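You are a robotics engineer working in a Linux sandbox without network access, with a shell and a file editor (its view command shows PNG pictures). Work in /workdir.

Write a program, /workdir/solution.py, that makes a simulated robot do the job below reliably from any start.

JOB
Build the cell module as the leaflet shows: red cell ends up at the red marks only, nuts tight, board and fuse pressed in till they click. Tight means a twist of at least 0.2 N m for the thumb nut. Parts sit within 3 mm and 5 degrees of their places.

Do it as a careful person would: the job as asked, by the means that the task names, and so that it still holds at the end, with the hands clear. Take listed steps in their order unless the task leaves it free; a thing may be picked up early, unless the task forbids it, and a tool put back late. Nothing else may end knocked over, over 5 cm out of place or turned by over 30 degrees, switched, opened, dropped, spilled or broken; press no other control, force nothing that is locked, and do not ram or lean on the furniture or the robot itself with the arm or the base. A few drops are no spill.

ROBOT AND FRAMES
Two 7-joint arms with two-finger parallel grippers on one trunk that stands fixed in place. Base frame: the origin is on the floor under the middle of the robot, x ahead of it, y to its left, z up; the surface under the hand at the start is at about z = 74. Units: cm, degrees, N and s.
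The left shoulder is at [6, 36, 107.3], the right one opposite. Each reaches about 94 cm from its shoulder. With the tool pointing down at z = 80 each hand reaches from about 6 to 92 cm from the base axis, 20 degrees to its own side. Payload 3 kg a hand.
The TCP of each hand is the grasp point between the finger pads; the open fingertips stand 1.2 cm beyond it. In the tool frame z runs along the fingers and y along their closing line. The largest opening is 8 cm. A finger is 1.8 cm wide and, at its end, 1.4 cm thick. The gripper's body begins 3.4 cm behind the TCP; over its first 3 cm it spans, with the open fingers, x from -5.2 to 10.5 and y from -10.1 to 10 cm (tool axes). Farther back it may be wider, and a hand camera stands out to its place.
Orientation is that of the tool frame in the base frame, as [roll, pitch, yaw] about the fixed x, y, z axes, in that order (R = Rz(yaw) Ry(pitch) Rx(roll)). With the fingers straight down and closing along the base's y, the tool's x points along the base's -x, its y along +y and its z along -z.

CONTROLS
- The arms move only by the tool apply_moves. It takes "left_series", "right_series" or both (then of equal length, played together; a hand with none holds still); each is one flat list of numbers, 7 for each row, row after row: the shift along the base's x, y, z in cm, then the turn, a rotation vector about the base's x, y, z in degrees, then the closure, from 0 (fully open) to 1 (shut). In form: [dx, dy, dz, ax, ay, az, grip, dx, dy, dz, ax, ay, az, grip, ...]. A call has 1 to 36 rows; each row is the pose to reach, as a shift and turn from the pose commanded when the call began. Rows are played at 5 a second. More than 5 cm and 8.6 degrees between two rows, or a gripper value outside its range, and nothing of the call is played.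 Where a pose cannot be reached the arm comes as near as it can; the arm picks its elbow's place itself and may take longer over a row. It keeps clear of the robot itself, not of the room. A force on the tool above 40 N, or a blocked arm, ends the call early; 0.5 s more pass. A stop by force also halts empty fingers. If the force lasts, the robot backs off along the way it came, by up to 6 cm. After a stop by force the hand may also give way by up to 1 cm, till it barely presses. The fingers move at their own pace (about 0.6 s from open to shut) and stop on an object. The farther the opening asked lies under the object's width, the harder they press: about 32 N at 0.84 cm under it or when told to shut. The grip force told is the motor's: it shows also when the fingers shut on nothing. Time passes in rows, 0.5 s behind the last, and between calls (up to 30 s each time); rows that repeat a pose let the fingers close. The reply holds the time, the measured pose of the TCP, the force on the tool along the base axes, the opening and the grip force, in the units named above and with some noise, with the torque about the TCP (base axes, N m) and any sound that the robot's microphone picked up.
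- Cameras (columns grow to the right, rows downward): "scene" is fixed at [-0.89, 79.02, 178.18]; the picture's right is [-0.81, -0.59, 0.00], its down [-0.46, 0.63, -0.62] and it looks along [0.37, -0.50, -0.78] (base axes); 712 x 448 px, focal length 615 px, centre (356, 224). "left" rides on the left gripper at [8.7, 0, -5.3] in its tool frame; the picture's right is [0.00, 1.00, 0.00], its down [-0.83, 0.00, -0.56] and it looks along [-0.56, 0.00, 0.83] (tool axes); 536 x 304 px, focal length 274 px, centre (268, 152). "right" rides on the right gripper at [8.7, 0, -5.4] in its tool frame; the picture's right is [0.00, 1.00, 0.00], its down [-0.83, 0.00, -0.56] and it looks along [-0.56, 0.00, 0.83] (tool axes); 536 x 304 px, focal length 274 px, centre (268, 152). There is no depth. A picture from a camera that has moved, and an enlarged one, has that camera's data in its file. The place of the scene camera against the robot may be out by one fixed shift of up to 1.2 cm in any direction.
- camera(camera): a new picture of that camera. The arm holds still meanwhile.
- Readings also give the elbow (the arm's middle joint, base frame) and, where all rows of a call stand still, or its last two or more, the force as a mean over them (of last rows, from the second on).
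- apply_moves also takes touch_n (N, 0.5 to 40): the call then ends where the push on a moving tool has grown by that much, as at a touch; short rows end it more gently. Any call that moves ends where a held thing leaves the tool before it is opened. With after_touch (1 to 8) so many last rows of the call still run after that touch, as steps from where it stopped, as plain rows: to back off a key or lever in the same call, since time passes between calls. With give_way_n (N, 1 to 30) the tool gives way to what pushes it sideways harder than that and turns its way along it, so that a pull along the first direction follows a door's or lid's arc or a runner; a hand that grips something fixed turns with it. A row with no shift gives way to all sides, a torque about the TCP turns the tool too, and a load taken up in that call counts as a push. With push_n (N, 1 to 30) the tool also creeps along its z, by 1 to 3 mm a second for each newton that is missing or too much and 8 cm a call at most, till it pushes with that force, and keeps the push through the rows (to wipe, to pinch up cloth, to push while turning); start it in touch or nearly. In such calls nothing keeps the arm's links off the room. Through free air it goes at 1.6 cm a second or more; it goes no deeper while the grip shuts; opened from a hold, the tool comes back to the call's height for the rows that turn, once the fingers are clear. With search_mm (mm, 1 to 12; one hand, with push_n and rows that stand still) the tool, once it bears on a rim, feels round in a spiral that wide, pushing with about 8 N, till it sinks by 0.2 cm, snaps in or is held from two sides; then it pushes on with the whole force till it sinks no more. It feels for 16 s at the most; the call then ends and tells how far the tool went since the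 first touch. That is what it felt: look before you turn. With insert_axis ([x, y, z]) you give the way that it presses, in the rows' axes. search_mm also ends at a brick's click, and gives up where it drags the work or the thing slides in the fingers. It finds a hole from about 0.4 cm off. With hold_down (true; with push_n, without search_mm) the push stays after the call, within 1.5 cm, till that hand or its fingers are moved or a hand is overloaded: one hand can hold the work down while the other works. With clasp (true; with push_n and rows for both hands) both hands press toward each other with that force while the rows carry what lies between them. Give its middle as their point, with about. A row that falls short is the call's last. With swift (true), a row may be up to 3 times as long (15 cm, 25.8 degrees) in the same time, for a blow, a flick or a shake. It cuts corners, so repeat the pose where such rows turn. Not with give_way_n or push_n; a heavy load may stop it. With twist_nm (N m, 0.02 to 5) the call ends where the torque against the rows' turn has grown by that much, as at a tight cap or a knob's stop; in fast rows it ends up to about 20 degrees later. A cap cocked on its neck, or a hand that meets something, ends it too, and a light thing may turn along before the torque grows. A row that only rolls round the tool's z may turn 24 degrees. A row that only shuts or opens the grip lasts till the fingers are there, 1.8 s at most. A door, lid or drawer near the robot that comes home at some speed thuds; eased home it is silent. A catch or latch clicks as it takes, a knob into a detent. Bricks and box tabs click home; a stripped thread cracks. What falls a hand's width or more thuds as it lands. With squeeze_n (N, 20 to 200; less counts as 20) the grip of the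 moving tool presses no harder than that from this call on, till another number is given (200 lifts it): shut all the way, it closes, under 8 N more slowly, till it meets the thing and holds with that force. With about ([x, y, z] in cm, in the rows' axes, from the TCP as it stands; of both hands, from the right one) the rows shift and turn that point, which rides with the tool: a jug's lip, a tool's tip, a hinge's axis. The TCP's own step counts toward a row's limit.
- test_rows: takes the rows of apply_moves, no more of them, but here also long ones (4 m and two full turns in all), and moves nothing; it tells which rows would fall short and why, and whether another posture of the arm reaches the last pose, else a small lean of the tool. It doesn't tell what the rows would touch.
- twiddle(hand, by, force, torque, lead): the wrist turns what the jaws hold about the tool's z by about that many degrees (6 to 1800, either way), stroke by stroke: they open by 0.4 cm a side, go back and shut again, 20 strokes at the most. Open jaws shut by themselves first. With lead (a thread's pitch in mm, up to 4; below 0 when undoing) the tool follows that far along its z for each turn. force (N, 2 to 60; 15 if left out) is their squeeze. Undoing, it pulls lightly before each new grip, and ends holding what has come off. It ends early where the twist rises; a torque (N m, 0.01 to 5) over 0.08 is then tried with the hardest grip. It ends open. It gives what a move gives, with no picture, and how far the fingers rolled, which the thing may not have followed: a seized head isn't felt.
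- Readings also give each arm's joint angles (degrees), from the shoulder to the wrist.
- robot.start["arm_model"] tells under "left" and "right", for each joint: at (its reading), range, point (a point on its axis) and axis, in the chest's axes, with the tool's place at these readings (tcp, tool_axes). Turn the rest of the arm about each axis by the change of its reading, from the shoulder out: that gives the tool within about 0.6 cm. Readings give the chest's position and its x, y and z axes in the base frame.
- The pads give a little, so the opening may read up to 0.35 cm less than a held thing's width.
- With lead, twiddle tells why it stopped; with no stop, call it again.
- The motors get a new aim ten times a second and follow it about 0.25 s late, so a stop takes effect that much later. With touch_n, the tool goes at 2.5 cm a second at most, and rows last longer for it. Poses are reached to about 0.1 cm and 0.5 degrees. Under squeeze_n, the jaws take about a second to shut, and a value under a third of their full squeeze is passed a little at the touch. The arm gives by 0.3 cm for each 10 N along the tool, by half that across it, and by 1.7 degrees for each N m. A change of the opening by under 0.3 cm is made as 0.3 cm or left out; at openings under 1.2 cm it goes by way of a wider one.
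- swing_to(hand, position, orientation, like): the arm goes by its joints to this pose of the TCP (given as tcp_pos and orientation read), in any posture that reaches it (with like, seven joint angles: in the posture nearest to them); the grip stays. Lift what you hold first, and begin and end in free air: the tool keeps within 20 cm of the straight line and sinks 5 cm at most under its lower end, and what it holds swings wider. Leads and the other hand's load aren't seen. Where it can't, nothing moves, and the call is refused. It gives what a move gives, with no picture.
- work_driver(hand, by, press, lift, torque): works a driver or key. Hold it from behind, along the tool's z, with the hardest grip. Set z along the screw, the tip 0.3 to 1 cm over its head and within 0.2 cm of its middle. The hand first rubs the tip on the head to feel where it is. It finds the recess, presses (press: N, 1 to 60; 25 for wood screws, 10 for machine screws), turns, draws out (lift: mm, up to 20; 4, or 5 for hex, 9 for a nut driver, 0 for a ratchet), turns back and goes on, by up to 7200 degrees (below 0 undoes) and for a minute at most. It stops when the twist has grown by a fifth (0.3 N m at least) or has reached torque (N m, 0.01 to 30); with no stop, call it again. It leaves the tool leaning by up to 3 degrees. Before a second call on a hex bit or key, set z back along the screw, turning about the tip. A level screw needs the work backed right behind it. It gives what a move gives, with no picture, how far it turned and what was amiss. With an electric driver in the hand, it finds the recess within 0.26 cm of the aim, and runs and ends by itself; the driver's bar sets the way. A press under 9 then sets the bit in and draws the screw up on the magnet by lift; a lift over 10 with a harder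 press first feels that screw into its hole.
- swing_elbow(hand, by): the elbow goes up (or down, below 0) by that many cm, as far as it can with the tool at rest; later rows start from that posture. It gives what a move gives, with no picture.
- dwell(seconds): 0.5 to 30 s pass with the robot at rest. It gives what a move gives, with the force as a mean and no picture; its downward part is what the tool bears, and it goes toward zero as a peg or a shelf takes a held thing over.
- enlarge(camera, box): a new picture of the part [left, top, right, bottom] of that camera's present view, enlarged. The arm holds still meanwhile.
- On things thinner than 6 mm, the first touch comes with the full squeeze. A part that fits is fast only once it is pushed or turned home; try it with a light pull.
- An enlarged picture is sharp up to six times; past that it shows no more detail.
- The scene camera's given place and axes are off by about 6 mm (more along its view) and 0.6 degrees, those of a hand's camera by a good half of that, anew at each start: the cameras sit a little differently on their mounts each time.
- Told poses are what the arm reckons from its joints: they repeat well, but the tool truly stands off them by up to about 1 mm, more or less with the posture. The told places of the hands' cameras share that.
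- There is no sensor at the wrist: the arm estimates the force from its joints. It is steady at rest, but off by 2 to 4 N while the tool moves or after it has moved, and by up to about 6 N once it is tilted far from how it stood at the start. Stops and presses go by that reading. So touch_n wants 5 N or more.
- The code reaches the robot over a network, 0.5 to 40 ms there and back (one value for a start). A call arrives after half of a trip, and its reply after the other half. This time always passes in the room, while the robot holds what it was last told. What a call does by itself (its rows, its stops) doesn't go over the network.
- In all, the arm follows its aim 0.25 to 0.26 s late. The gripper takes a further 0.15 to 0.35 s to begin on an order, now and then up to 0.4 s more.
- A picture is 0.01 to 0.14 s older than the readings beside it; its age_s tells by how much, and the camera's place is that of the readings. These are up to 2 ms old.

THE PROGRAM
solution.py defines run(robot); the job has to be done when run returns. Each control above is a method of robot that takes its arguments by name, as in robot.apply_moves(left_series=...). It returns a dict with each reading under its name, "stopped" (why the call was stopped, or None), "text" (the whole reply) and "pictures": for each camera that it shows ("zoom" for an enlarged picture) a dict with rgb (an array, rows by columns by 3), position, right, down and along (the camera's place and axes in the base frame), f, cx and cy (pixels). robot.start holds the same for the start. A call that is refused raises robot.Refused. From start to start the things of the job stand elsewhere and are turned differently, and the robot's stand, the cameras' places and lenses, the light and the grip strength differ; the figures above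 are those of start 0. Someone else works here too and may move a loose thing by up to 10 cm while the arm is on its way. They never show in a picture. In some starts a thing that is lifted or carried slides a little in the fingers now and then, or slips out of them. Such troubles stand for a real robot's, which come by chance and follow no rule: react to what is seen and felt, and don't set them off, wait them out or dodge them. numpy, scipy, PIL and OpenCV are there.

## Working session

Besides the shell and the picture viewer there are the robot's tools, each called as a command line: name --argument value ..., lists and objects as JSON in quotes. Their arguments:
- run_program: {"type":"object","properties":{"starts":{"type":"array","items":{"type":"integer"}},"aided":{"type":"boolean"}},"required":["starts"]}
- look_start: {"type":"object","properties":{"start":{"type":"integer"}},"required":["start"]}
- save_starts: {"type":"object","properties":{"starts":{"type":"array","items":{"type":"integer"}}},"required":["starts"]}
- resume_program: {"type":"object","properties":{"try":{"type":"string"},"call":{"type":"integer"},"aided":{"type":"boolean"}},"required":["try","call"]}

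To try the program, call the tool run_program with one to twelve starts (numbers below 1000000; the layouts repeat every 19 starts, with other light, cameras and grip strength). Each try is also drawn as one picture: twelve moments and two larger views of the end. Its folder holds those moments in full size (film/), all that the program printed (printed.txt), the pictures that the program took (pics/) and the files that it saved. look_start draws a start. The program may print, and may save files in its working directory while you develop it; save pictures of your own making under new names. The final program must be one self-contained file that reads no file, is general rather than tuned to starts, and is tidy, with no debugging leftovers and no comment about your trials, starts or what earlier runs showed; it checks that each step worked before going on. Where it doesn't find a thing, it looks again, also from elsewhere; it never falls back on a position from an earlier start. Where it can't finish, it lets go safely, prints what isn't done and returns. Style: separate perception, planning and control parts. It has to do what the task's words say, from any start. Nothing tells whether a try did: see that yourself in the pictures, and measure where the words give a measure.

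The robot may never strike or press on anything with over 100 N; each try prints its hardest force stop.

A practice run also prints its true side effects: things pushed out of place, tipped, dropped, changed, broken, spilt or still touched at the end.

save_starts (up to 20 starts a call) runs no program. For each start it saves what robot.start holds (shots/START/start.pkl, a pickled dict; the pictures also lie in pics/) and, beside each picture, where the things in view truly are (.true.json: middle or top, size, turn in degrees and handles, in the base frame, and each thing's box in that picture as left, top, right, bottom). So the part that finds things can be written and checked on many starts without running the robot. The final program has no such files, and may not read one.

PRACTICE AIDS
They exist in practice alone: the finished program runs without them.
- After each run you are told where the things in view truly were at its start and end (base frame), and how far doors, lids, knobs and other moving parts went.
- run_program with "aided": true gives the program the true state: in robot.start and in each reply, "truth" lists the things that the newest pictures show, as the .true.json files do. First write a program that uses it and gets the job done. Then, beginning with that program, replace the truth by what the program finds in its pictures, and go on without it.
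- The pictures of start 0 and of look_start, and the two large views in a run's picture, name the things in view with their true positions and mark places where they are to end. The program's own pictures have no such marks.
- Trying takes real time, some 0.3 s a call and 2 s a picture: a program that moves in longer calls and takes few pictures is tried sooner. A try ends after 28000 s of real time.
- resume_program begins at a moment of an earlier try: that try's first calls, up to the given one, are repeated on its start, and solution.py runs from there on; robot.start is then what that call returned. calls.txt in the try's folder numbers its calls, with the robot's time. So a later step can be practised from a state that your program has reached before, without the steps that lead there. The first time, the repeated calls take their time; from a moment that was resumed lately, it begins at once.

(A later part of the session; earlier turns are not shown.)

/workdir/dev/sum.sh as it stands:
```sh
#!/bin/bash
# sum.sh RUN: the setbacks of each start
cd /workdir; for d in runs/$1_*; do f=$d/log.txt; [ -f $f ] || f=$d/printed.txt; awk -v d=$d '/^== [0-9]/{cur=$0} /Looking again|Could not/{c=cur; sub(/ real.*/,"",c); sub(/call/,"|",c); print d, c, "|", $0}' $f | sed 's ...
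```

run_program --starts '[55,56,57,58,59,60,61,62,63,64,65,66]' --aided true

```text
start 55: the program ran to its end; ended at 1720 s after 1003 calls; force stops 0; side effects: none; picture: runs/070_start55/film.png
truly, at the start (base frame, cm): battery base middle [55.5, 0.9, 79.4], turned -89.0 degrees; battery cell middle [52.5, 29.0, 77.9], turned 90.0 degrees; battery cell middle [42.5, 25.0, 77.9], turned 137.0 degrees; battery cell middle [57.5, 25.0, 77.9], turned -176.0 degrees; battery cell middle [47.5, 29.0, 77.9], turned -129.0 degrees; battery cell middle [42.5, 33.0, 77.9], turned -82.0 degrees; battery cell middle [52.5, 21.0, 77.9], turned -35.0 degrees; battery cell middle [47.5, 21.0, 77.9], turned 12.0 degrees; battery cell middle [52.3, 39.2, 77.5], turned 83.0 degrees; battery cell middle [42.5, 21.0, 77.9], turned 106.0 degrees; battery cell middle [61.5, 14.3, 75.0], turned -168.0 degrees; battery cell middle [47.5, 25.0, 77.9], turned -160.0 degrees; battery cell middle [36.9, 36.9, 77.5], turned 64.0 degrees; battery cell middle [52.5, 33.0, 77.9], turned -66.0 degrees; long contact strip middle [34.0, -14.8, 74.7], turned -95.0 degrees; short contact strip middle [44.4, -22.1, 74.7], turned -80.0 degrees
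truly, at the end (base frame, cm): battery base middle [55.8, 1.0, 79.4], turned -89.0 degrees; battery cell middle [53.9, -1.5, 78.2], turned 62.0 degrees; battery cell middle [54.0, -6.5, 78.2], turned 155.0 degrees; battery cell middle [57.6, 8.5, 78.2], turned -10.0 degrees; battery cell middle [53.7, 5.9, 78.2], turned -49.0 degrees; battery cell middle [53.8, 3.4, 78.2], turned -2.0 degrees; battery cell middle [53.7, 8.3, 78.2], turned 55.0 degrees; battery cell middle [53.8, 0.9, 78.2], turned 92.0 degrees; battery cell middle [54.0, -4.1, 78.2], turned 171.0 degrees; long contact strip middle [53.9, 0.9, 81.9], turned -89.0 degrees; short contact strip middle [57.7, 2.2, 81.8], turned -89.0 degrees; clamp bar middle [55.9, 1.0, 83.6], turned -89.0 degrees; thumb nut middle [56.0, -9.2, 84.1], turned 146.0 degrees; thumb nut middle [55.6, 11.2, 84.2], turned 66.0 degrees; protection board middle [55.8, 3.0, 84.4], turned -89.0 degrees; fuse middle [56.0, -4.6, 85.0], turned 91.0 degrees
END call 1003 real 1159 recoveries 3 []

start 56: the program ran to its end; ended at 1377 s after 804 calls; force stops 0; side effects: none; picture: runs/070_start56/film.png
truly, at the start (base frame, cm): battery base middle [63.2, -8.7, 79.4], turned -85.0 degrees; battery cell middle [64.3, 18.8, 77.9], turned 91.0 degrees; battery cell middle [54.3, 14.7, 77.9], turned 138.0 degrees; battery cell middle [69.3, 14.9, 77.9], turned -175.0 degrees; battery cell middle [59.3, 18.8, 77.9], turned -128.0 degrees; battery cell middle [46.6, 20.5, 77.5], turned 85.0 degrees; battery cell middle [64.4, 10.8, 77.9], turned -34.0 degrees; battery cell middle [59.1, 4.3, 75.5], turned 177.0 degrees; battery cell middle [82.7, 25.1, 77.5], turned 118.0 degrees; battery cell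 middle [54.4, 10.7, 77.9], turned 107.0 degrees; battery cell middle [78.7, 16.0, 77.5], turned -112.0 degrees; battery cell middle [59.3, 14.8, 77.9], turned -159.0 degrees; battery cell middle [54.3, 18.7, 77.9], turned -112.0 degrees; battery cell middle [64.2, 22.8, 77.9], turned -65.0 degrees; long contact strip middle [49.0, -30.6, 74.7], turned -173.0 degrees; short contact strip middle [47.5, -42.8, 74.7], turned 92.0 degrees
truly, at the end (base frame, cm): battery base middle [63.2, -8.7, 79.4], turned -85.0 degrees; battery cell middle [61.4, -11.4, 78.2], turned 65.0 degrees; battery cell middle [60.8, -4.0, 78.2], turned 128.0 degrees; battery cell middle [61.9, -16.2, 78.2], turned 160.0 degrees; battery cell middle [64.7, -3.6, 78.2], turned -138.0 degrees; battery cell middle [61.0, -6.4, 78.2], turned 74.0 degrees; battery cell middle [61.3, -8.9, 78.2], turned 97.0 degrees; battery cell middle [61.7, -13.9, 78.2], turned 176.0 degrees; battery cell middle [60.6, -1.5, 78.2], turned -123.0 degrees; long contact strip middle [61.3, -8.9, 81.8], turned -85.0 degrees; short contact strip middle [65.0, -7.3, 81.8], turned 95.0 degrees; clamp bar middle [63.3, -8.7, 83.6], turned -85.0 degrees; thumb nut middle [64.0, -18.9, 84.1], turned 180.0 degrees; thumb nut middle [62.3, 1.4, 84.1], turned -1.0 degrees; protection board middle [63.1, -6.7, 84.4], turned -85.0 degrees; fuse middle [63.8, -14.3, 85.1], turned -85.0 degrees
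END call 804 real 830 recoveries 0 []

start 57: the program ran to its end; ended at 1416 s after 841 calls; force stops 0; side effects: none; picture: runs/070_start57/film.png
truly, at the start (base frame, cm): battery base middle [49.6, 2.6, 79.4], turned -89.0 degrees; battery cell middle [46.5, 31.2, 77.9], turned 103.0 degrees; battery cell middle [37.7, 25.0, 77.9], turned 150.0 degrees; battery cell middle [52.3, 28.4, 77.9], turned -163.0 degrees; battery cell middle [41.7, 30.0, 77.9], turned -116.0 degrees; battery cell middle [30.2, 31.5, 77.5], turned -127.0 degrees; battery cell middle [48.3, 23.4, 77.9], turned -22.0 degrees; battery cell middle [36.3, 12.3, 77.5], turned -6.0 degrees; battery cell middle [50.5, 36.2, 77.9], turned 72.0 degrees; battery cell middle [38.6, 21.1, 77.9], turned 119.0 degrees; battery cell middle [54.9, 17.2, 75.0], turned -169.0 degrees; battery cell middle [42.6, 26.1, 77.9], turned -147.0 degrees; battery cell middle [36.8, 28.9, 77.9], turned -100.0 degrees; battery cell middle [45.6, 35.1, 77.9], turned -53.0 degrees; long contact strip middle [30.3, -1.7, 74.7], turned -97.0 degrees; short contact strip middle [34.2, -21.5, 74.7], turned -88.0 degrees
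truly, at the end (base frame, cm): battery base middle [49.6, 2.6, 79.4], turned -90.0 degrees; battery cell middle [47.6, 10.0, 78.2], turned 92.0 degrees; battery cell middle [47.7, -4.9, 78.2], turned 167.0 degrees; battery cell middle [47.7, 7.5, 78.2], turned -146.0 degrees; battery cell middle [51.6, 5.1, 78.2], turned -157.0 degrees; battery cell middle [47.7, 2.6, 78.2], turned -52.0 degrees; battery cell middle [47.7, 0.1, 78.2], turned -6.0 degrees; battery cell middle [47.7, 5.0, 78.2], turned 41.0 degrees; battery cell middle [51.6, 2.5, 78.2], turned 102.0 degrees; battery cell middle [47.6, -2.4, 78.2], turned -177.0 degrees; battery cell middle [51.6, 0.1, 78.2], turned -130.0 degrees; long contact strip middle [47.7, 2.6, 81.9], turned -90.0 degrees; short contact strip middle [51.6, 3.8, 81.8], turned -90.0 degrees; clamp bar middle [49.7, 2.6, 83.6], turned -90.0 degrees; thumb nut middle [49.6, -7.6, 84.1], turned -83.0 degrees; thumb nut middle [49.6, 12.8, 84.1], turned 123.0 degrees
END call 841 real 869 recoveries 1 []

start 58: the program ran to its end; ended at 1713 s after 986 calls; force stops 0; side effects: none; picture: runs/070_start58/film.png
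truly, at the start (base frame, cm): battery base middle [54.0, 0.0, 79.4], turned 91.0 degrees; battery cell middle [57.5, 29.0, 77.9], turned 90.0 degrees; battery cell middle [47.5, 25.0, 77.9], turned 137.0 degrees; battery cell middle [62.5, 25.0, 77.9], turned -176.0 degrees; battery cell middle [52.5, 29.0, 77.9], turned -129.0 degrees; battery cell middle [59.1, 43.3, 77.5], turned -158.0 degrees; battery cell middle [57.5, 21.0, 77.9], turned -35.0 degrees; battery cell middle [52.5, 21.0, 77.9], turned 12.0 degrees; battery cell middle [53.5, 43.3, 77.5], turned -65.0 degrees; battery cell middle [47.5, 21.0, 77.9], turned 106.0 degrees; battery cell middle [75.6, 25.3, 77.5], turned 111.0 degrees; battery cell middle [52.5, 25.0, 77.9], turned -160.0 degrees; battery cell middle [39.1, 20.3, 77.5], turned 106.0 degrees; battery cell middle [57.5, 33.0, 77.9], turned -66.0 degrees; long contact strip middle [42.2, -10.5, 74.7], turned -109.0 degrees; short contact strip middle [48.1, -30.3, 74.7], turned 67.0 degrees
truly, at the end (base frame, cm): battery base middle [53.9, 0.0, 79.4], turned 91.0 degrees; battery cell middle [51.9, 2.5, 78.2], turned 22.0 degrees; battery cell middle [55.9, -7.3, 78.2], turned 154.0 degrees; battery cell middle [52.0, 0.0, 78.2], turned -159.0 degrees; battery cell middle [51.9, 4.9, 78.2], turned -72.0 degrees; battery cell middle [52.1, -7.5, 78.2], turned -169.0 degrees; battery cell middle [51.9, -2.4, 78.2], turned 100.0 degrees; battery cell middle [52.0, -5.0, 78.2], turned -111.0 degrees; long contact strip middle [55.8, 0.0, 81.9], turned 91.0 degrees; short contact strip middle [51.9, -1.3, 81.8], turned 91.0 degrees; clamp bar middle [53.8, 0.0, 83.6], turned 91.0 degrees; thumb nut middle [53.8, 10.2, 84.1],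 turned 8.0 degrees; thumb nut middle [54.0, -10.2, 84.2], turned -121.0 degrees; protection board middle [53.8, -2.0, 84.4], turned 90.0 degrees; fuse middle [53.7, 5.6, 85.1], turned 91.0 degrees; orange shop t-shirt middle [71.3, -74.9, 78.6], its own corners (two of the hem, then the upper outer ends) [[82.8, -75.5, 74.7], [69.6, -77.3, 74.6], [81.3, -64.8, 75.1], [78.4, -81.8, 74.6]], the middle of its top edge [58.0, -72.2, 74.8], 13% lying open
END call 986 real 1131 recoveries 3 []

start 59: the program ran to its end; ended at 1457 s after 864 calls; force stops 0; side effects: none; picture: runs/070_start59/film.png
truly, at the start (base frame, cm): battery base middle [51.4, -8.0, 79.4], turned -101.0 degrees; battery cell middle [41.4, 29.4, 77.5], turned -93.0 degrees; battery cell middle [42.5, 15.0, 77.9], turned 137.0 degrees; battery cell middle [64.1, 13.7, 75.0], turned -93.0 degrees; battery cell middle [47.5, 19.0, 77.9], turned -129.0 degrees; battery cell middle [35.9, 18.7, 77.5], turned -23.0 degrees; battery cell middle [52.5, 11.0, 77.9], turned -35.0 degrees; battery cell middle [47.5, 11.0, 77.9], turned 12.0 degrees; battery cell middle [69.0, 15.6, 77.5], turned 140.0 degrees; battery cell middle [42.5, 11.0, 77.9], turned 106.0 degrees; battery cell middle [63.9, 19.2, 77.5], turned -60.0 degrees; battery cell middle [47.5, 15.0, 77.9], turned -160.0 degrees; battery cell middle [42.5, 19.0, 77.9], turned -113.0 degrees; battery cell middle [52.5, 23.0, 77.9], turned -66.0 degrees; long contact strip middle [38.8, -32.7, 74.7], turned 76.0 degrees; short contact strip middle [45.7, -37.0, 74.7], turned 91.0 degrees
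truly, at the end (base frame, cm): battery base middle [51.3, -8.1, 79.4], turned -102.0 degrees; battery cell middle [50.9, -0.4, 78.2], turned -119.0 degrees; battery cell middle [49.4, -7.7, 78.2], turned 125.0 degrees; battery cell middle [54.7, -1.2, 78.2], turned -90.0 degrees; battery cell middle [52.1, -13.3, 78.2], turned -156.0 degrees; battery cell middle [52.7, -10.9, 78.2], turned -35.0 degrees; battery cell middle [50.3, -2.9, 78.2], turned -46.0 degrees; battery cell middle [48.9, -10.1, 78.2], turned 1.0 degrees; battery cell middle [53.7, -6.0, 78.2], turned 97.0 degrees; battery cell middle [48.4, -12.6, 78.2], turned 94.0 degrees; battery cell middle [49.9, -5.3, 78.2], turned -86.0 degrees; battery cell middle [54.1, -3.6, 78.2], turned -171.0 degrees; battery cell middle [47.9, -15.0, 78.2], turned -140.0 degrees; battery cell middle [53.2, -8.5, 78.2], turned -93.0 degrees; long contact strip middle [49.4, -7.7, 81.9], turned -101.0 degrees; short contact strip middle [53.4, -7.3, 81.8], turned 78.0 degrees
END call 864 real 930 recoveries 0 []

start 60: the program ran to its end; ended at 1619 s after 908 calls; force stops 0; side effects: none; picture: runs/070_start60/film.png
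truly, at the start (base frame, cm): battery base middle [50.6, -13.8, 79.4], turned 83.0 degrees; battery cell middle [47.5, 14.0, 77.9], turned 90.0 degrees; battery cell middle [37.5, 10.0, 77.9], turned 137.0 degrees; battery cell middle [59.9, 12.2, 75.0], turned 92.0 degrees; battery cell middle [42.5, 14.0, 77.9], turned -129.0 degrees; battery cell middle [31.2, 19.1, 77.5], turned -4.0 degrees; battery cell middle [47.5, 6.0, 77.9], turned -35.0 degrees; battery cell middle [42.5, 6.0, 77.9], turned 12.0 degrees; battery cell middle [42.5, 27.0, 77.5], turned -7.0 degrees; battery cell middle [37.5, 6.0, 77.9], turned 106.0 degrees; battery cell middle [51.1, 1.1, 77.5], turned -9.0 degrees; battery cell middle [42.5, 10.0, 77.9], turned -160.0 degrees; battery cell middle [37.5, 14.0, 77.9], turned -113.0 degrees; battery cell middle [47.5, 18.0, 77.9], turned -66.0 degrees; long contact strip middle [34.6, -24.9, 74.7], turned -122.0 degrees; short contact strip middle [33.6, -44.4, 74.7], turned -105.0 degrees
truly, at the end (base frame, cm): battery base middle [50.6, -13.8, 79.4], turned 83.0 degrees; battery cell middle [49.0, -11.1, 78.2], turned 56.0 degrees; battery cell middle [48.1, -18.5, 78.2], turned -152.0 degrees; battery cell middle [48.4, -16.0, 78.2], turned -41.0 degrees; battery cell middle [47.8, -20.9, 78.2], turned -44.0 degrees; battery cell middle [51.6, -21.4, 78.2], turned -19.0 degrees; battery cell middle [49.2, -8.6, 78.2], turned -167.0 degrees; battery cell middle [48.6, -13.6, 78.2], turned -88.0 degrees; long contact strip middle [52.5, -14.0, 81.9], turned 83.0 degrees; short contact strip middle [48.5, -14.8, 81.8], turned -97.0 degrees; clamp bar middle [50.5, -13.9, 83.6], turned 83.0 degrees; thumb nut middle [51.7, -3.7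, 84.1], turned 97.0 degrees; thumb nut middle [49.4, -23.9, 84.2], turned -97.0 degrees; protection board middle [50.3, -15.8, 84.4], turned 83.0 degrees; fuse middle [51.2, -8.3, 85.1], turned 84.0 degrees; fuse block middle [55.0, -49.0, 74.8], turned -90.0 degrees
END call 908 real 1027 recoveries 1 []

start 61: the program ran to its end; ended at 1423 s after 855 calls; force stops 0; side effects: none; picture: runs/070_start61/film.png
truly, at the start (base frame, cm): battery base middle [65.0, -2.4, 79.4], turned -86.0 degrees; battery cell middle [58.2, 27.6, 77.9], turned 97.0 degrees; battery cell middle [48.8, 22.3, 77.9], turned 144.0 degrees; battery cell middle [63.7, 24.2, 77.9], turned -169.0 degrees; battery cell middle [53.2, 26.9, 77.9], turned -122.0 degrees; battery cell middle [47.8, 30.3, 77.9], turned -75.0 degrees; battery cell middle [59.2, 19.6, 77.9], turned -28.0 degrees; battery cell middle [51.4, 9.9, 77.5], turned 143.0 degrees; battery cell middle [77.1, 31.4, 77.5], turned -56.0 degrees; battery cell middle [49.3, 18.4, 77.9], turned 113.0 degrees; battery cell middle [64.2, 20.3, 77.9], turned 160.0 degrees; battery cell middle [53.7, 23.0, 77.9], turned -153.0 degrees; battery cell middle [48.3, 26.3, 77.9], turned -106.0 degrees; battery cell middle [57.7, 31.5, 77.9], turned -59.0 degrees; long contact strip middle [43.9, -15.6, 74.7], turned -92.0 degrees; short contact strip middle [54.0, -27.7, 74.7], turned 109.0 degrees
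truly, at the end (base frame, cm): battery base middle [65.0, -2.4, 79.4], turned -86.0 degrees; battery cell middle [63.2, -5.0, 78.2], turned 71.0 degrees; battery cell middle [63.6, -9.9, 78.2], turned 165.0 degrees; battery cell middle [62.8, 2.4, 78.2], turned -39.0 degrees; battery cell middle [66.5, 5.2, 78.2], turned -79.0 degrees; battery cell middle [63.1, -2.5, 78.2], turned 102.0 degrees; battery cell middle [62.7, 4.9, 78.2], turned 149.0 degrees; battery cell middle [63.4, -7.5, 78.2], turned -179.0 degrees; battery cell middle [62.9, -0.1, 78.2], turned -140.0 degrees; long contact strip middle [63.1, -2.5, 81.8], turned -87.0 degrees; short contact strip middle [66.9, -1.1, 81.8], turned 94.0 degrees; clamp bar middle [65.1, -2.3, 83.6], turned -86.0 degrees; thumb nut middle [65.7, -12.6, 84.1], turned 27.0 degrees; thumb nut middle [64.4, 7.8, 84.1], turned -164.0 degrees; protection board middle [65.0, -0.3, 84.4], turned -86.0 degrees; fuse middle [65.6, -7.9, 85.1], turned -86.0 degrees
END call 855 real 888 recoveries 2 []

start 62: the program ran to its end; ended at 1440 s after 864 calls; force stops 0; side effects: none; picture: runs/070_start62/film.png
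truly, at the start (base frame, cm): battery base middle [64.6, 0.7, 79.4], turned -94.0 degrees; battery cell middle [61.7, 28.4, 77.9], turned 94.0 degrees; battery cell middle [52.1, 23.7, 77.9], turned 141.0 degrees; battery cell middle [67.0, 24.8, 77.9], turned -172.0 degrees; battery cell middle [56.8, 28.0, 77.9], turned -125.0 degrees; battery cell middle [51.8, 38.4, 77.5], turned 172.0 degrees; battery cell middle [62.4, 20.4, 77.9], turned -31.0 degrees; battery cell middle [57.4, 20.1, 77.9], turned 16.0 degrees; battery cell middle [60.0, 41.5, 77.5], turned -128.0 degrees; battery cell middle [52.4, 19.7, 77.9], turned 110.0 degrees; battery cell middle [67.3, 20.8, 77.9], turned 157.0 degrees; battery cell middle [57.1, 24.0, 77.9], turned -156.0 degrees; battery cell middle [47.4, 38.9, 77.5], turned -84.0 degrees; battery cell middle [61.4, 32.4, 77.9], turned -62.0 degrees; long contact strip middle [46.0, -27.3, 74.7], turned 89.0 degrees; short contact strip middle [52.5, -31.5, 74.7], turned -99.0 degrees
truly, at the end (base frame, cm): battery base middle [64.6, 0.7, 79.4], turned -94.0 degrees; battery cell middle [63.2, 8.2, 78.2], turned 75.0 degrees; battery cell middle [62.8, 3.3, 78.2], turned 169.0 degrees; battery cell middle [63.0, 5.7, 78.2], turned -143.0 degrees; battery cell middle [62.3, -4.2, 78.2], turned -49.0 degrees; battery cell middle [62.5, -1.6, 78.2], turned -2.0 degrees; battery cell middle [66.7, 3.1, 78.2], turned -162.0 degrees; battery cell middle [62.2, -6.6, 78.2], turned 123.0 degrees; battery cell middle [62.7, 0.8, 78.2], turned -174.0 degrees; battery cell middle [67.1, 7.9, 78.2], turned -88.0 degrees; battery cell middle [66.9, 5.4, 78.2], turned -81.0 degrees; long contact strip middle [62.7, 0.8, 81.9], turned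 -94.0 degrees; short contact strip middle [66.7, 1.8, 81.8], turned -94.0 degrees; clamp bar middle [64.7, 0.7, 83.6], turned -94.0 degrees; thumb nut middle [63.9, -9.5, 84.1], turned -143.0 degrees; thumb nut middle [65.3, 10.8, 84.2], turned 74.0 degrees
END call 864 real 933 recoveries 1 []

start 63: the program ran to its end; ended at 1672 s after 952 calls; force stops 0; side effects: none; picture: runs/070_start63/film.png
truly, at the start (base frame, cm): battery base middle [55.1, -6.0, 79.4], turned 6.0 degrees; battery cell middle [62.5, 29.0, 77.9], turned 90.0 degrees; battery cell middle [52.5, 25.0, 77.9], turned 137.0 degrees; battery cell middle [67.5, 25.0, 77.9], turned -176.0 degrees; battery cell middle [57.5, 29.0, 77.9], turned -129.0 degrees; battery cell middle [54.8, 39.6, 77.5], turned 161.0 degrees; battery cell middle [62.5, 21.0, 77.9], turned -35.0 degrees; battery cell middle [57.5, 21.0, 77.9], turned 12.0 degrees; battery cell middle [73.9, 35.5, 77.5], turned -115.0 degrees; battery cell middle [52.5, 21.0, 77.9], turned 106.0 degrees; battery cell middle [64.7, 7.3, 77.5], turned -76.0 degrees; battery cell middle [57.5, 25.0, 77.9], turned -160.0 degrees; battery cell middle [44.6, 23.1, 77.5], turned 164.0 degrees; battery cell middle [62.5, 33.0, 77.9], turned -66.0 degrees; long contact strip middle [49.7, -23.1, 74.7], turned -106.0 degrees; short contact strip middle [62.0, -42.0, 74.7], turned -3.0 degrees
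truly, at the end (base frame, cm): battery base middle [55.0, -6.1, 79.4], turned 6.0 degrees; battery cell middle [52.3, -4.4, 78.2], turned 35.0 degrees; battery cell middle [50.2, -8.5, 78.2], turned 98.0 degrees; battery cell middle [62.6, -7.2, 78.2], turned 175.0 degrees; battery cell middle [49.8, -4.6, 78.2], turned 177.0 degrees; battery cell middle [47.7, -8.8, 78.2], turned 107.0 degrees; battery cell middle [60.1, -7.5, 78.2], turned -44.0 degrees; battery cell middle [57.6, -7.8, 78.2], turned -27.0 degrees; battery cell middle [47.4, -4.9, 78.2], turned -148.0 degrees; battery cell middle [55.2, -8.1, 78.2], turned 67.0 degrees; battery cell middle [57.2, -3.9, 78.2], turned -100.0 degrees; battery cell middle [54.7, -4.1, 78.2], turned 161.0 degrees; battery cell middle [52.7, -8.3, 78.2], turned 125.0 degrees; battery cell middle [59.7, -3.7, 78.2], turned -120.0 degrees; long contact strip middle [55.1, -8.0, 81.9], turned 6.0 degrees; short contact strip middle [53.5, -4.3, 81.8], turned 6.0 degrees
END call 952 real 1029 recoveries 4 []

start 64: the program ran to its end; ended at 1580 s after 949 calls; force stops 0; side effects: none; picture: runs/070_start64/film.png
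truly, at the start (base frame, cm): battery base middle [62.2, -0.9, 79.4], turned -109.0 degrees; battery cell middle [62.2, 30.6, 77.9], turned 95.0 degrees; battery cell middle [52.6, 25.7, 77.9], turned 142.0 degrees; battery cell middle [67.5, 27.0, 77.9], turned -171.0 degrees; battery cell middle [57.2, 30.1, 77.9], turned -124.0 degrees; battery cell middle [45.4, 23.2, 77.5], turned -165.0 degrees; battery cell middle [62.9, 22.6, 77.9], turned -30.0 degrees; battery cell middle [58.9, 16.1, 77.5], turned -46.0 degrees; battery cell middle [66.8, 35.0, 77.9], turned 64.0 degrees; battery cell middle [52.9, 21.7, 77.9], turned 111.0 degrees; battery cell middle [66.8, 15.3, 77.5], turned 127.0 degrees; battery cell middle [57.6, 26.1, 77.9], turned -155.0 degrees; battery cell middle [45.3, 28.3, 77.5], turned 112.0 degrees; battery cell middle [61.9, 34.5, 77.9], turned -61.0 degrees; long contact strip middle [45.7, -31.2, 74.7], turned -88.0 degrees; short contact strip middle [52.3, -28.0, 74.7], turned 88.0 degrees
truly, at the end (base frame, cm): battery base middle [62.4, -1.1, 79.4], turned -109.0 degrees; battery cell middle [63.0, 6.5, 78.2], turned 77.0 degrees; battery cell middle [62.2, 4.2, 78.2], turned 123.0 degrees; battery cell middle [61.4, 1.8, 78.2], turned 171.0 degrees; battery cell middle [59.8, -2.8, 78.2], turned 176.0 degrees; battery cell middle [60.6, -0.5, 78.2], turned -49.0 degrees; battery cell middle [58.2, -7.6, 78.2], turned -65.0 degrees; battery cell middle [59.0, -5.2, 78.2], turned 92.0 degrees; battery cell middle [66.7, 5.4, 78.2], turned 123.0 degrees; battery cell middle [62.7, -6.4, 78.2], turned -95.0 degrees; long contact strip middle [60.6, -0.5, 81.9], turned -108.0 degrees; short contact strip middle [64.7, -0.5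, 81.8], turned 71.0 degrees; clamp bar middle [62.5, -1.1, 83.6], turned -108.0 degrees; thumb nut middle [59.2, -10.8, 84.1], turned 170.0 degrees; thumb nut middle [65.7, 8.6, 84.2], turned -119.0 degrees; protection board middle [63.1, 0.8, 84.4], turned -109.0 degrees
END call 949 real 1001 recoveries 3 []

start 65: the program ran to its end; ended at 1773 s after 1038 calls; force stops 0; side effects: none; picture: runs/070_start65/film.png
truly, at the start (base frame, cm): battery base middle [59.1, -10.1, 79.4], turned 76.0 degrees; battery cell middle [54.9, 20.9, 77.9], turned 83.0 degrees; battery cell middle [44.4, 18.2, 77.9], turned 130.0 degrees; battery cell middle [71.2, 16.2, 77.5], turned 174.0 degrees; battery cell middle [49.9, 21.5, 77.9], turned -136.0 degrees; battery cell middle [45.5, 26.1, 77.9], turned -89.0 degrees; battery cell middle [53.9, 12.9, 77.9], turned -42.0 degrees; battery cell middle [48.7, -0.2, 77.5], turned -171.0 degrees; battery cell middle [75.9, 16.8, 77.5], turned 142.0 degrees; battery cell middle [43.9, 14.2, 77.9], turned 99.0 degrees; battery cell middle [57.4, 5.9, 77.5], turned 142.0 degrees; battery cell middle [49.4, 17.5, 77.9], turned -167.0 degrees; battery cell middle [45.0, 22.1, 77.9], turned -120.0 degrees; battery cell middle [55.4, 24.8, 77.9], turned -73.0 degrees; long contact strip middle [42.0, -19.9, 74.7], turned 76.0 degrees; short contact strip middle [45.0, -35.0, 74.7], turned 6.0 degrees
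truly, at the end (base frame, cm): battery base middle [59.1, -10.1, 79.4], turned 76.0 degrees; battery cell middle [56.7, -12.1, 78.2], turned 160.0 degrees; battery cell middle [56.1, -14.5, 78.2], turned -164.0 degrees; battery cell middle [55.5, -16.9, 78.2], turned -118.0 degrees; battery cell middle [59.8, -15.4, 78.2], turned -52.0 degrees; battery cell middle [59.2, -17.9, 78.2], turned 160.0 degrees; battery cell middle [57.8, -7.2, 78.2], turned 113.0 degrees; battery cell middle [58.4, -4.9, 78.2], turned -153.0 degrees; battery cell middle [57.2, -9.7, 78.2], turned -102.0 degrees; long contact strip middle [61.0, -10.6, 81.9], turned 76.0 degrees; short contact strip middle [56.9, -10.8, 81.8], turned 76.0 degrees; clamp bar middle [59.1, -10.2, 83.6], turned 76.0 degrees; thumb nut middle [56.7, -20.0, 84.2], turned -109.0 degrees; thumb nut middle [61.5, -0.2, 84.1], turned -30.0 degrees; protection board middle [58.6, -12.1, 84.4], turned 76.0 degrees; fuse middle [60.4, -4.7, 85.1], turned 76.0 degrees
END call 1038 real 1114 recoveries 4 []

start 66: the program ran to its end; ended at 1316 s after 777 calls; force stops 0; side effects: none; picture: runs/070_start66/film.png
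truly, at the start (base frame, cm): battery base middle [60.4, -12.4, 79.4], turned -82.0 degrees; battery cell middle [53.6, 27.3, 77.5], turned 33.0 degrees; battery cell middle [49.0, 10.9, 77.9], turned 142.0 degrees; battery cell middle [63.9, 12.3, 77.9], turned -171.0 degrees; battery cell middle [53.6, 15.3, 77.9], turned -124.0 degrees; battery cell middle [46.1, 31.9, 77.5], turned 157.0 degrees; battery cell middle [59.3, 7.8, 77.9], turned -30.0 degrees; battery cell middle [54.3, 7.3, 77.9], turned 17.0 degrees; battery cell middle [59.6, 31.1, 77.5], turned 133.0 degrees; battery cell middle [49.4, 6.9, 77.9], turned 111.0 degrees; battery cell middle [64.3, 8.3, 77.9], turned 158.0 degrees; battery cell middle [54.0, 11.3, 77.9], turned -155.0 degrees; battery cell middle [48.6, 14.8, 77.9], turned -108.0 degrees; battery cell middle [58.2, 19.8, 77.9], turned -61.0 degrees; long contact strip middle [42.2, -22.9, 74.7], turned 98.0 degrees; short contact strip middle [46.5, -41.0, 74.7], turned 131.0 degrees
truly, at the end (base frame, cm): battery base middle [60.4, -12.4, 79.4], turned -82.0 degrees; battery cell middle [58.2, -10.2, 78.2], turned -5.0 degrees; battery cell middle [58.5, -12.7, 78.2], turned 135.0 degrees; battery cell middle [58.8, -15.1, 78.2], turned 167.0 degrees; battery cell middle [57.8, -7.8, 78.2], turned -146.0 degrees; battery cell middle [61.3, -4.7, 78.2], turned 150.0 degrees; battery cell middle [59.6, -20.0, 78.2], turned -4.0 degrees; battery cell middle [59.2, -17.5, 78.2], turned 89.0 degrees; battery cell middle [57.5, -5.3, 78.2], turned -115.0 degrees; long contact strip middle [58.5, -12.7, 81.8], turned -82.0 degrees; short contact strip middle [62.2, -10.9, 81.8], turned 98.0 degrees; clamp bar middle [60.5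, -12.4, 83.6], turned -82.0 degrees; thumb nut middle [61.8, -22.5, 84.1], turned -81.0 degrees; thumb nut middle [59.0, -2.3, 84.1], turned -155.0 degrees; protection board middle [60.2, -10.4, 84.4], turned -82.0 degrees; fuse middle [61.4, -17.9, 85.1], turned -82.0 degrees
END call 777 real 796 recoveries 0 []
```

```bash
cd /workdir; dev/sum.sh 070; for d in runs/070_*; do echo "$d snaps $(grep -c 'sound snap' $d/log.txt) other: $(grep -o 'sound .*' $d/log.txt | grep -v 'None\|snap' | sort | uniq -c | tr '\n' ' ') $(tail -8 $d/log.txt | grep inspect | awk '{printf "%s:%s ", $5,$4}')"; done
```

```text
55 == 8 cell 5 of the short row | 249 | the cell, which slipped out of the fingers. 
55 == 10 cell 3 of the short row | 362 | strange 4.0 a thing that was moved. 
55 == 19 fuse | 896 | strange 6.5 a thing that was moved. 
57 == 4 cell 3 of the long row | 153 | the cell, which slipped out of the fingers. 
58 == 2 cell 3 of the long row | 105 | the cell, which slipped out of the fingers. 
58 == 5 cell 6 of the long row | 215 | the cell, which slipped out of the fingers. 
58 == 9 cell 3 of the short row | 346 | strange 2.4 a thing that was moved. 
60 == 16 first nut | 576 | the room round the nut. 
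61 == 5 cell 2 of the long row | 177 | the cell, which slipped out of the fingers. 
61 == 15 clamp bar | 472 | the clamp bar. 
62 == 13 blue strip | 368 | the room round the short strip. 
63 == 8 cell 5 of the short row | 245 | the cell, which slipped out of the fingers. 
63 == 10 cell 3 of the short row | 330 | the cell, which slipped out of the fingers. 
63 == 13 blue strip | 489 | the short strip, which slipped out of the fingers. x2
64 == 5 cell 2 of the long row | 177 | the cell, which slipped out of the fingers. 
64 == 16 first nut | 507 | the nut, which slipped out of the fingers. 
64 == 17 second nut | 589 | the seat of the second nut. 
65 == 1 cell 2 of the long row | 84 | the cell, which slipped out of the fingers. 
65 == 18 board | 755 | the board, which slipped out of the fingers. 
65 == 18 board | 794 | the board. x2
runs/070_start55 snaps 2 other:       1 sound thud  nut:0.57 nut:0.68 board:0.45 fuse:0.81 
runs/070_start56 snaps 2 other:  nut:0.81 nut:0.71 board:0.49 fuse:0.85 
runs/070_start57 snaps 2 other:  nut:0.72 nut:0.66 board:0.50 fuse:0.91 
runs/070_start58 snaps 2 other:       1 sound thud  nut:0.69 nut:0.71 board:0.50 fuse:0.88 
runs/070_start59 snaps 2 other:  nut:0.79 nut:0.64 board:0.51 fuse:0.85 
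runs/070_start60 snaps 2 other:  nut:0.73 nut:0.85 board:0.45 fuse:0.83 
runs/070_start61 snaps 2 other:  nut:0.81 nut:0.72 board:0.48 fuse:0.76 
runs/070_start62 snaps 2 other:  nut:0.77 nut:0.66 board:0.43 fuse:0.80 
runs/070_start63 snaps 2 other:       1 sound thud  nut:0.65 nut:0.64 board:0.65 fuse:0.83 
runs/070_start64 snaps 2 other:       1 sound thud  nut:0.83 nut:0.68 board:0.49 fuse:0.86 
runs/070_start65 snaps 2 other:  nut:0.64 nut:0.75 board:0.48 fuse:0.86 
runs/070_start66 snaps 2 other:  nut:0.83 nut:0.69 board:0.46 fuse:0.83 
```

View /workdir/runs/070_start63/film.png

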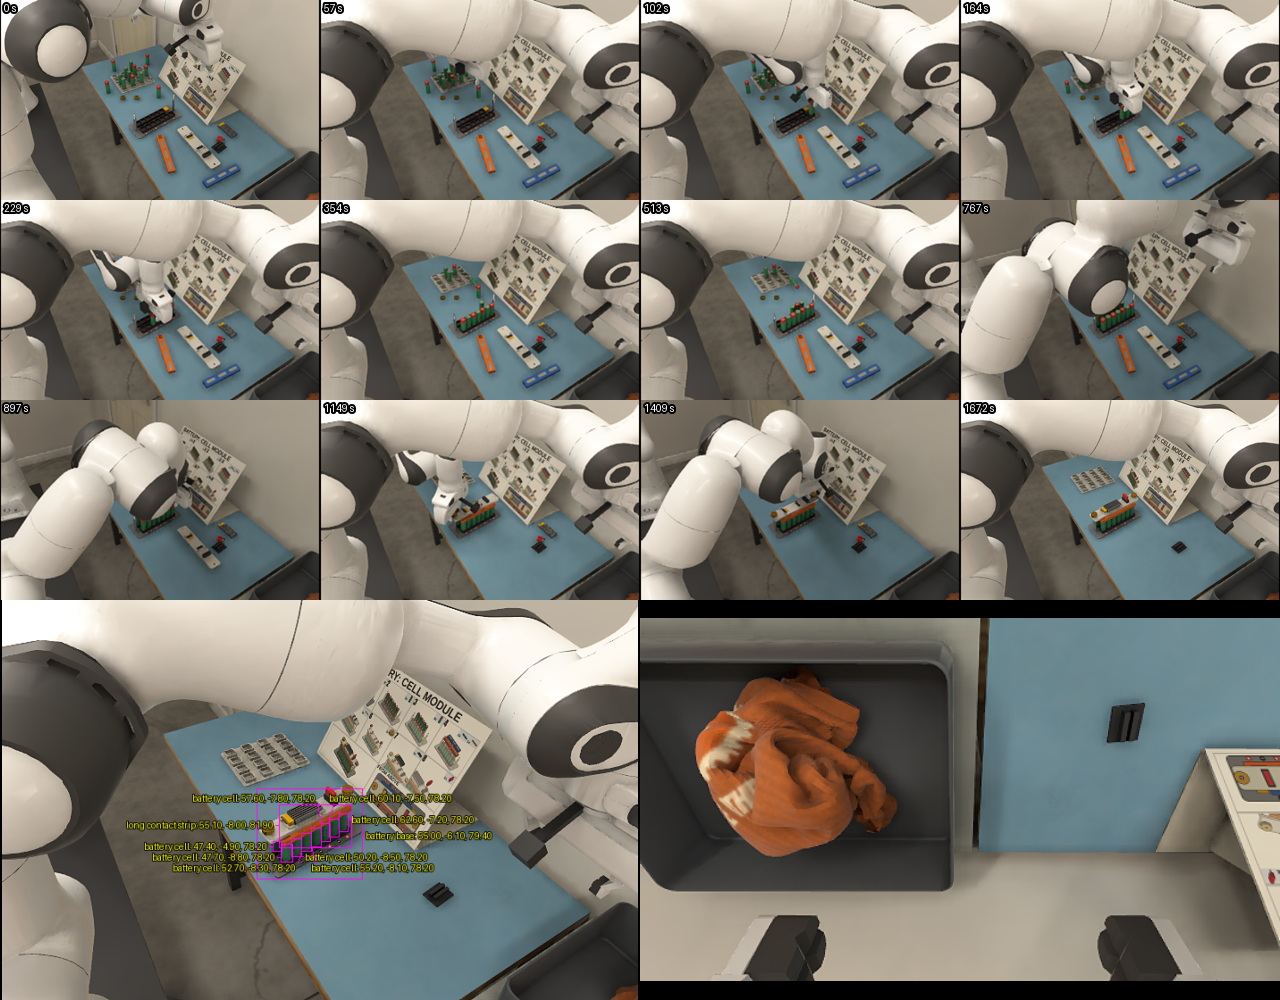

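```bash
cd /workdir; cat dev/build.sh; wc -l src/*.py; ls runs | tail -15
```

```text
#!/bin/bash
# build.sh [harness [upto [state.pkl]]]: solution.py = src/*.py (+ dev harness); without harness the #D lines are stripped
cd /workdir
if [ -n "$1" ]; then cat src/*.py dev/h_common.py dev/$1.py > solution.py; echo "UPTO=${2:-99}" >> solution.py
  if [ -n "$3" ]; then python3 -c "import sys,zlib,base64;print('STATE=',base64.b64encode(zlib.compress(open(sys.argv[1],'rb').read())))" $3 >> solution.py; fi
else cat src/*.py | grep -v '#D$' > solution.py; fi
python3 dev/lint.py; wc -l solution.py
    98 src/00_head.py
   134 src/10_shapes.py
   164 src/12_parts.py
   263 src/20_vision.py
   294 src/30_survey.py
   182 src/40_scene.py
   649 src/50_plan.py
   217 src/60_arm.py
   507 src/70_job.py
  2508 total
067_start49
068_start49
069_start49
070_start55
070_start56
070_start57
070_start58
070_start59
070_start60
070_start61
070_start62
070_start63
070_start64
070_start65
070_start66
```

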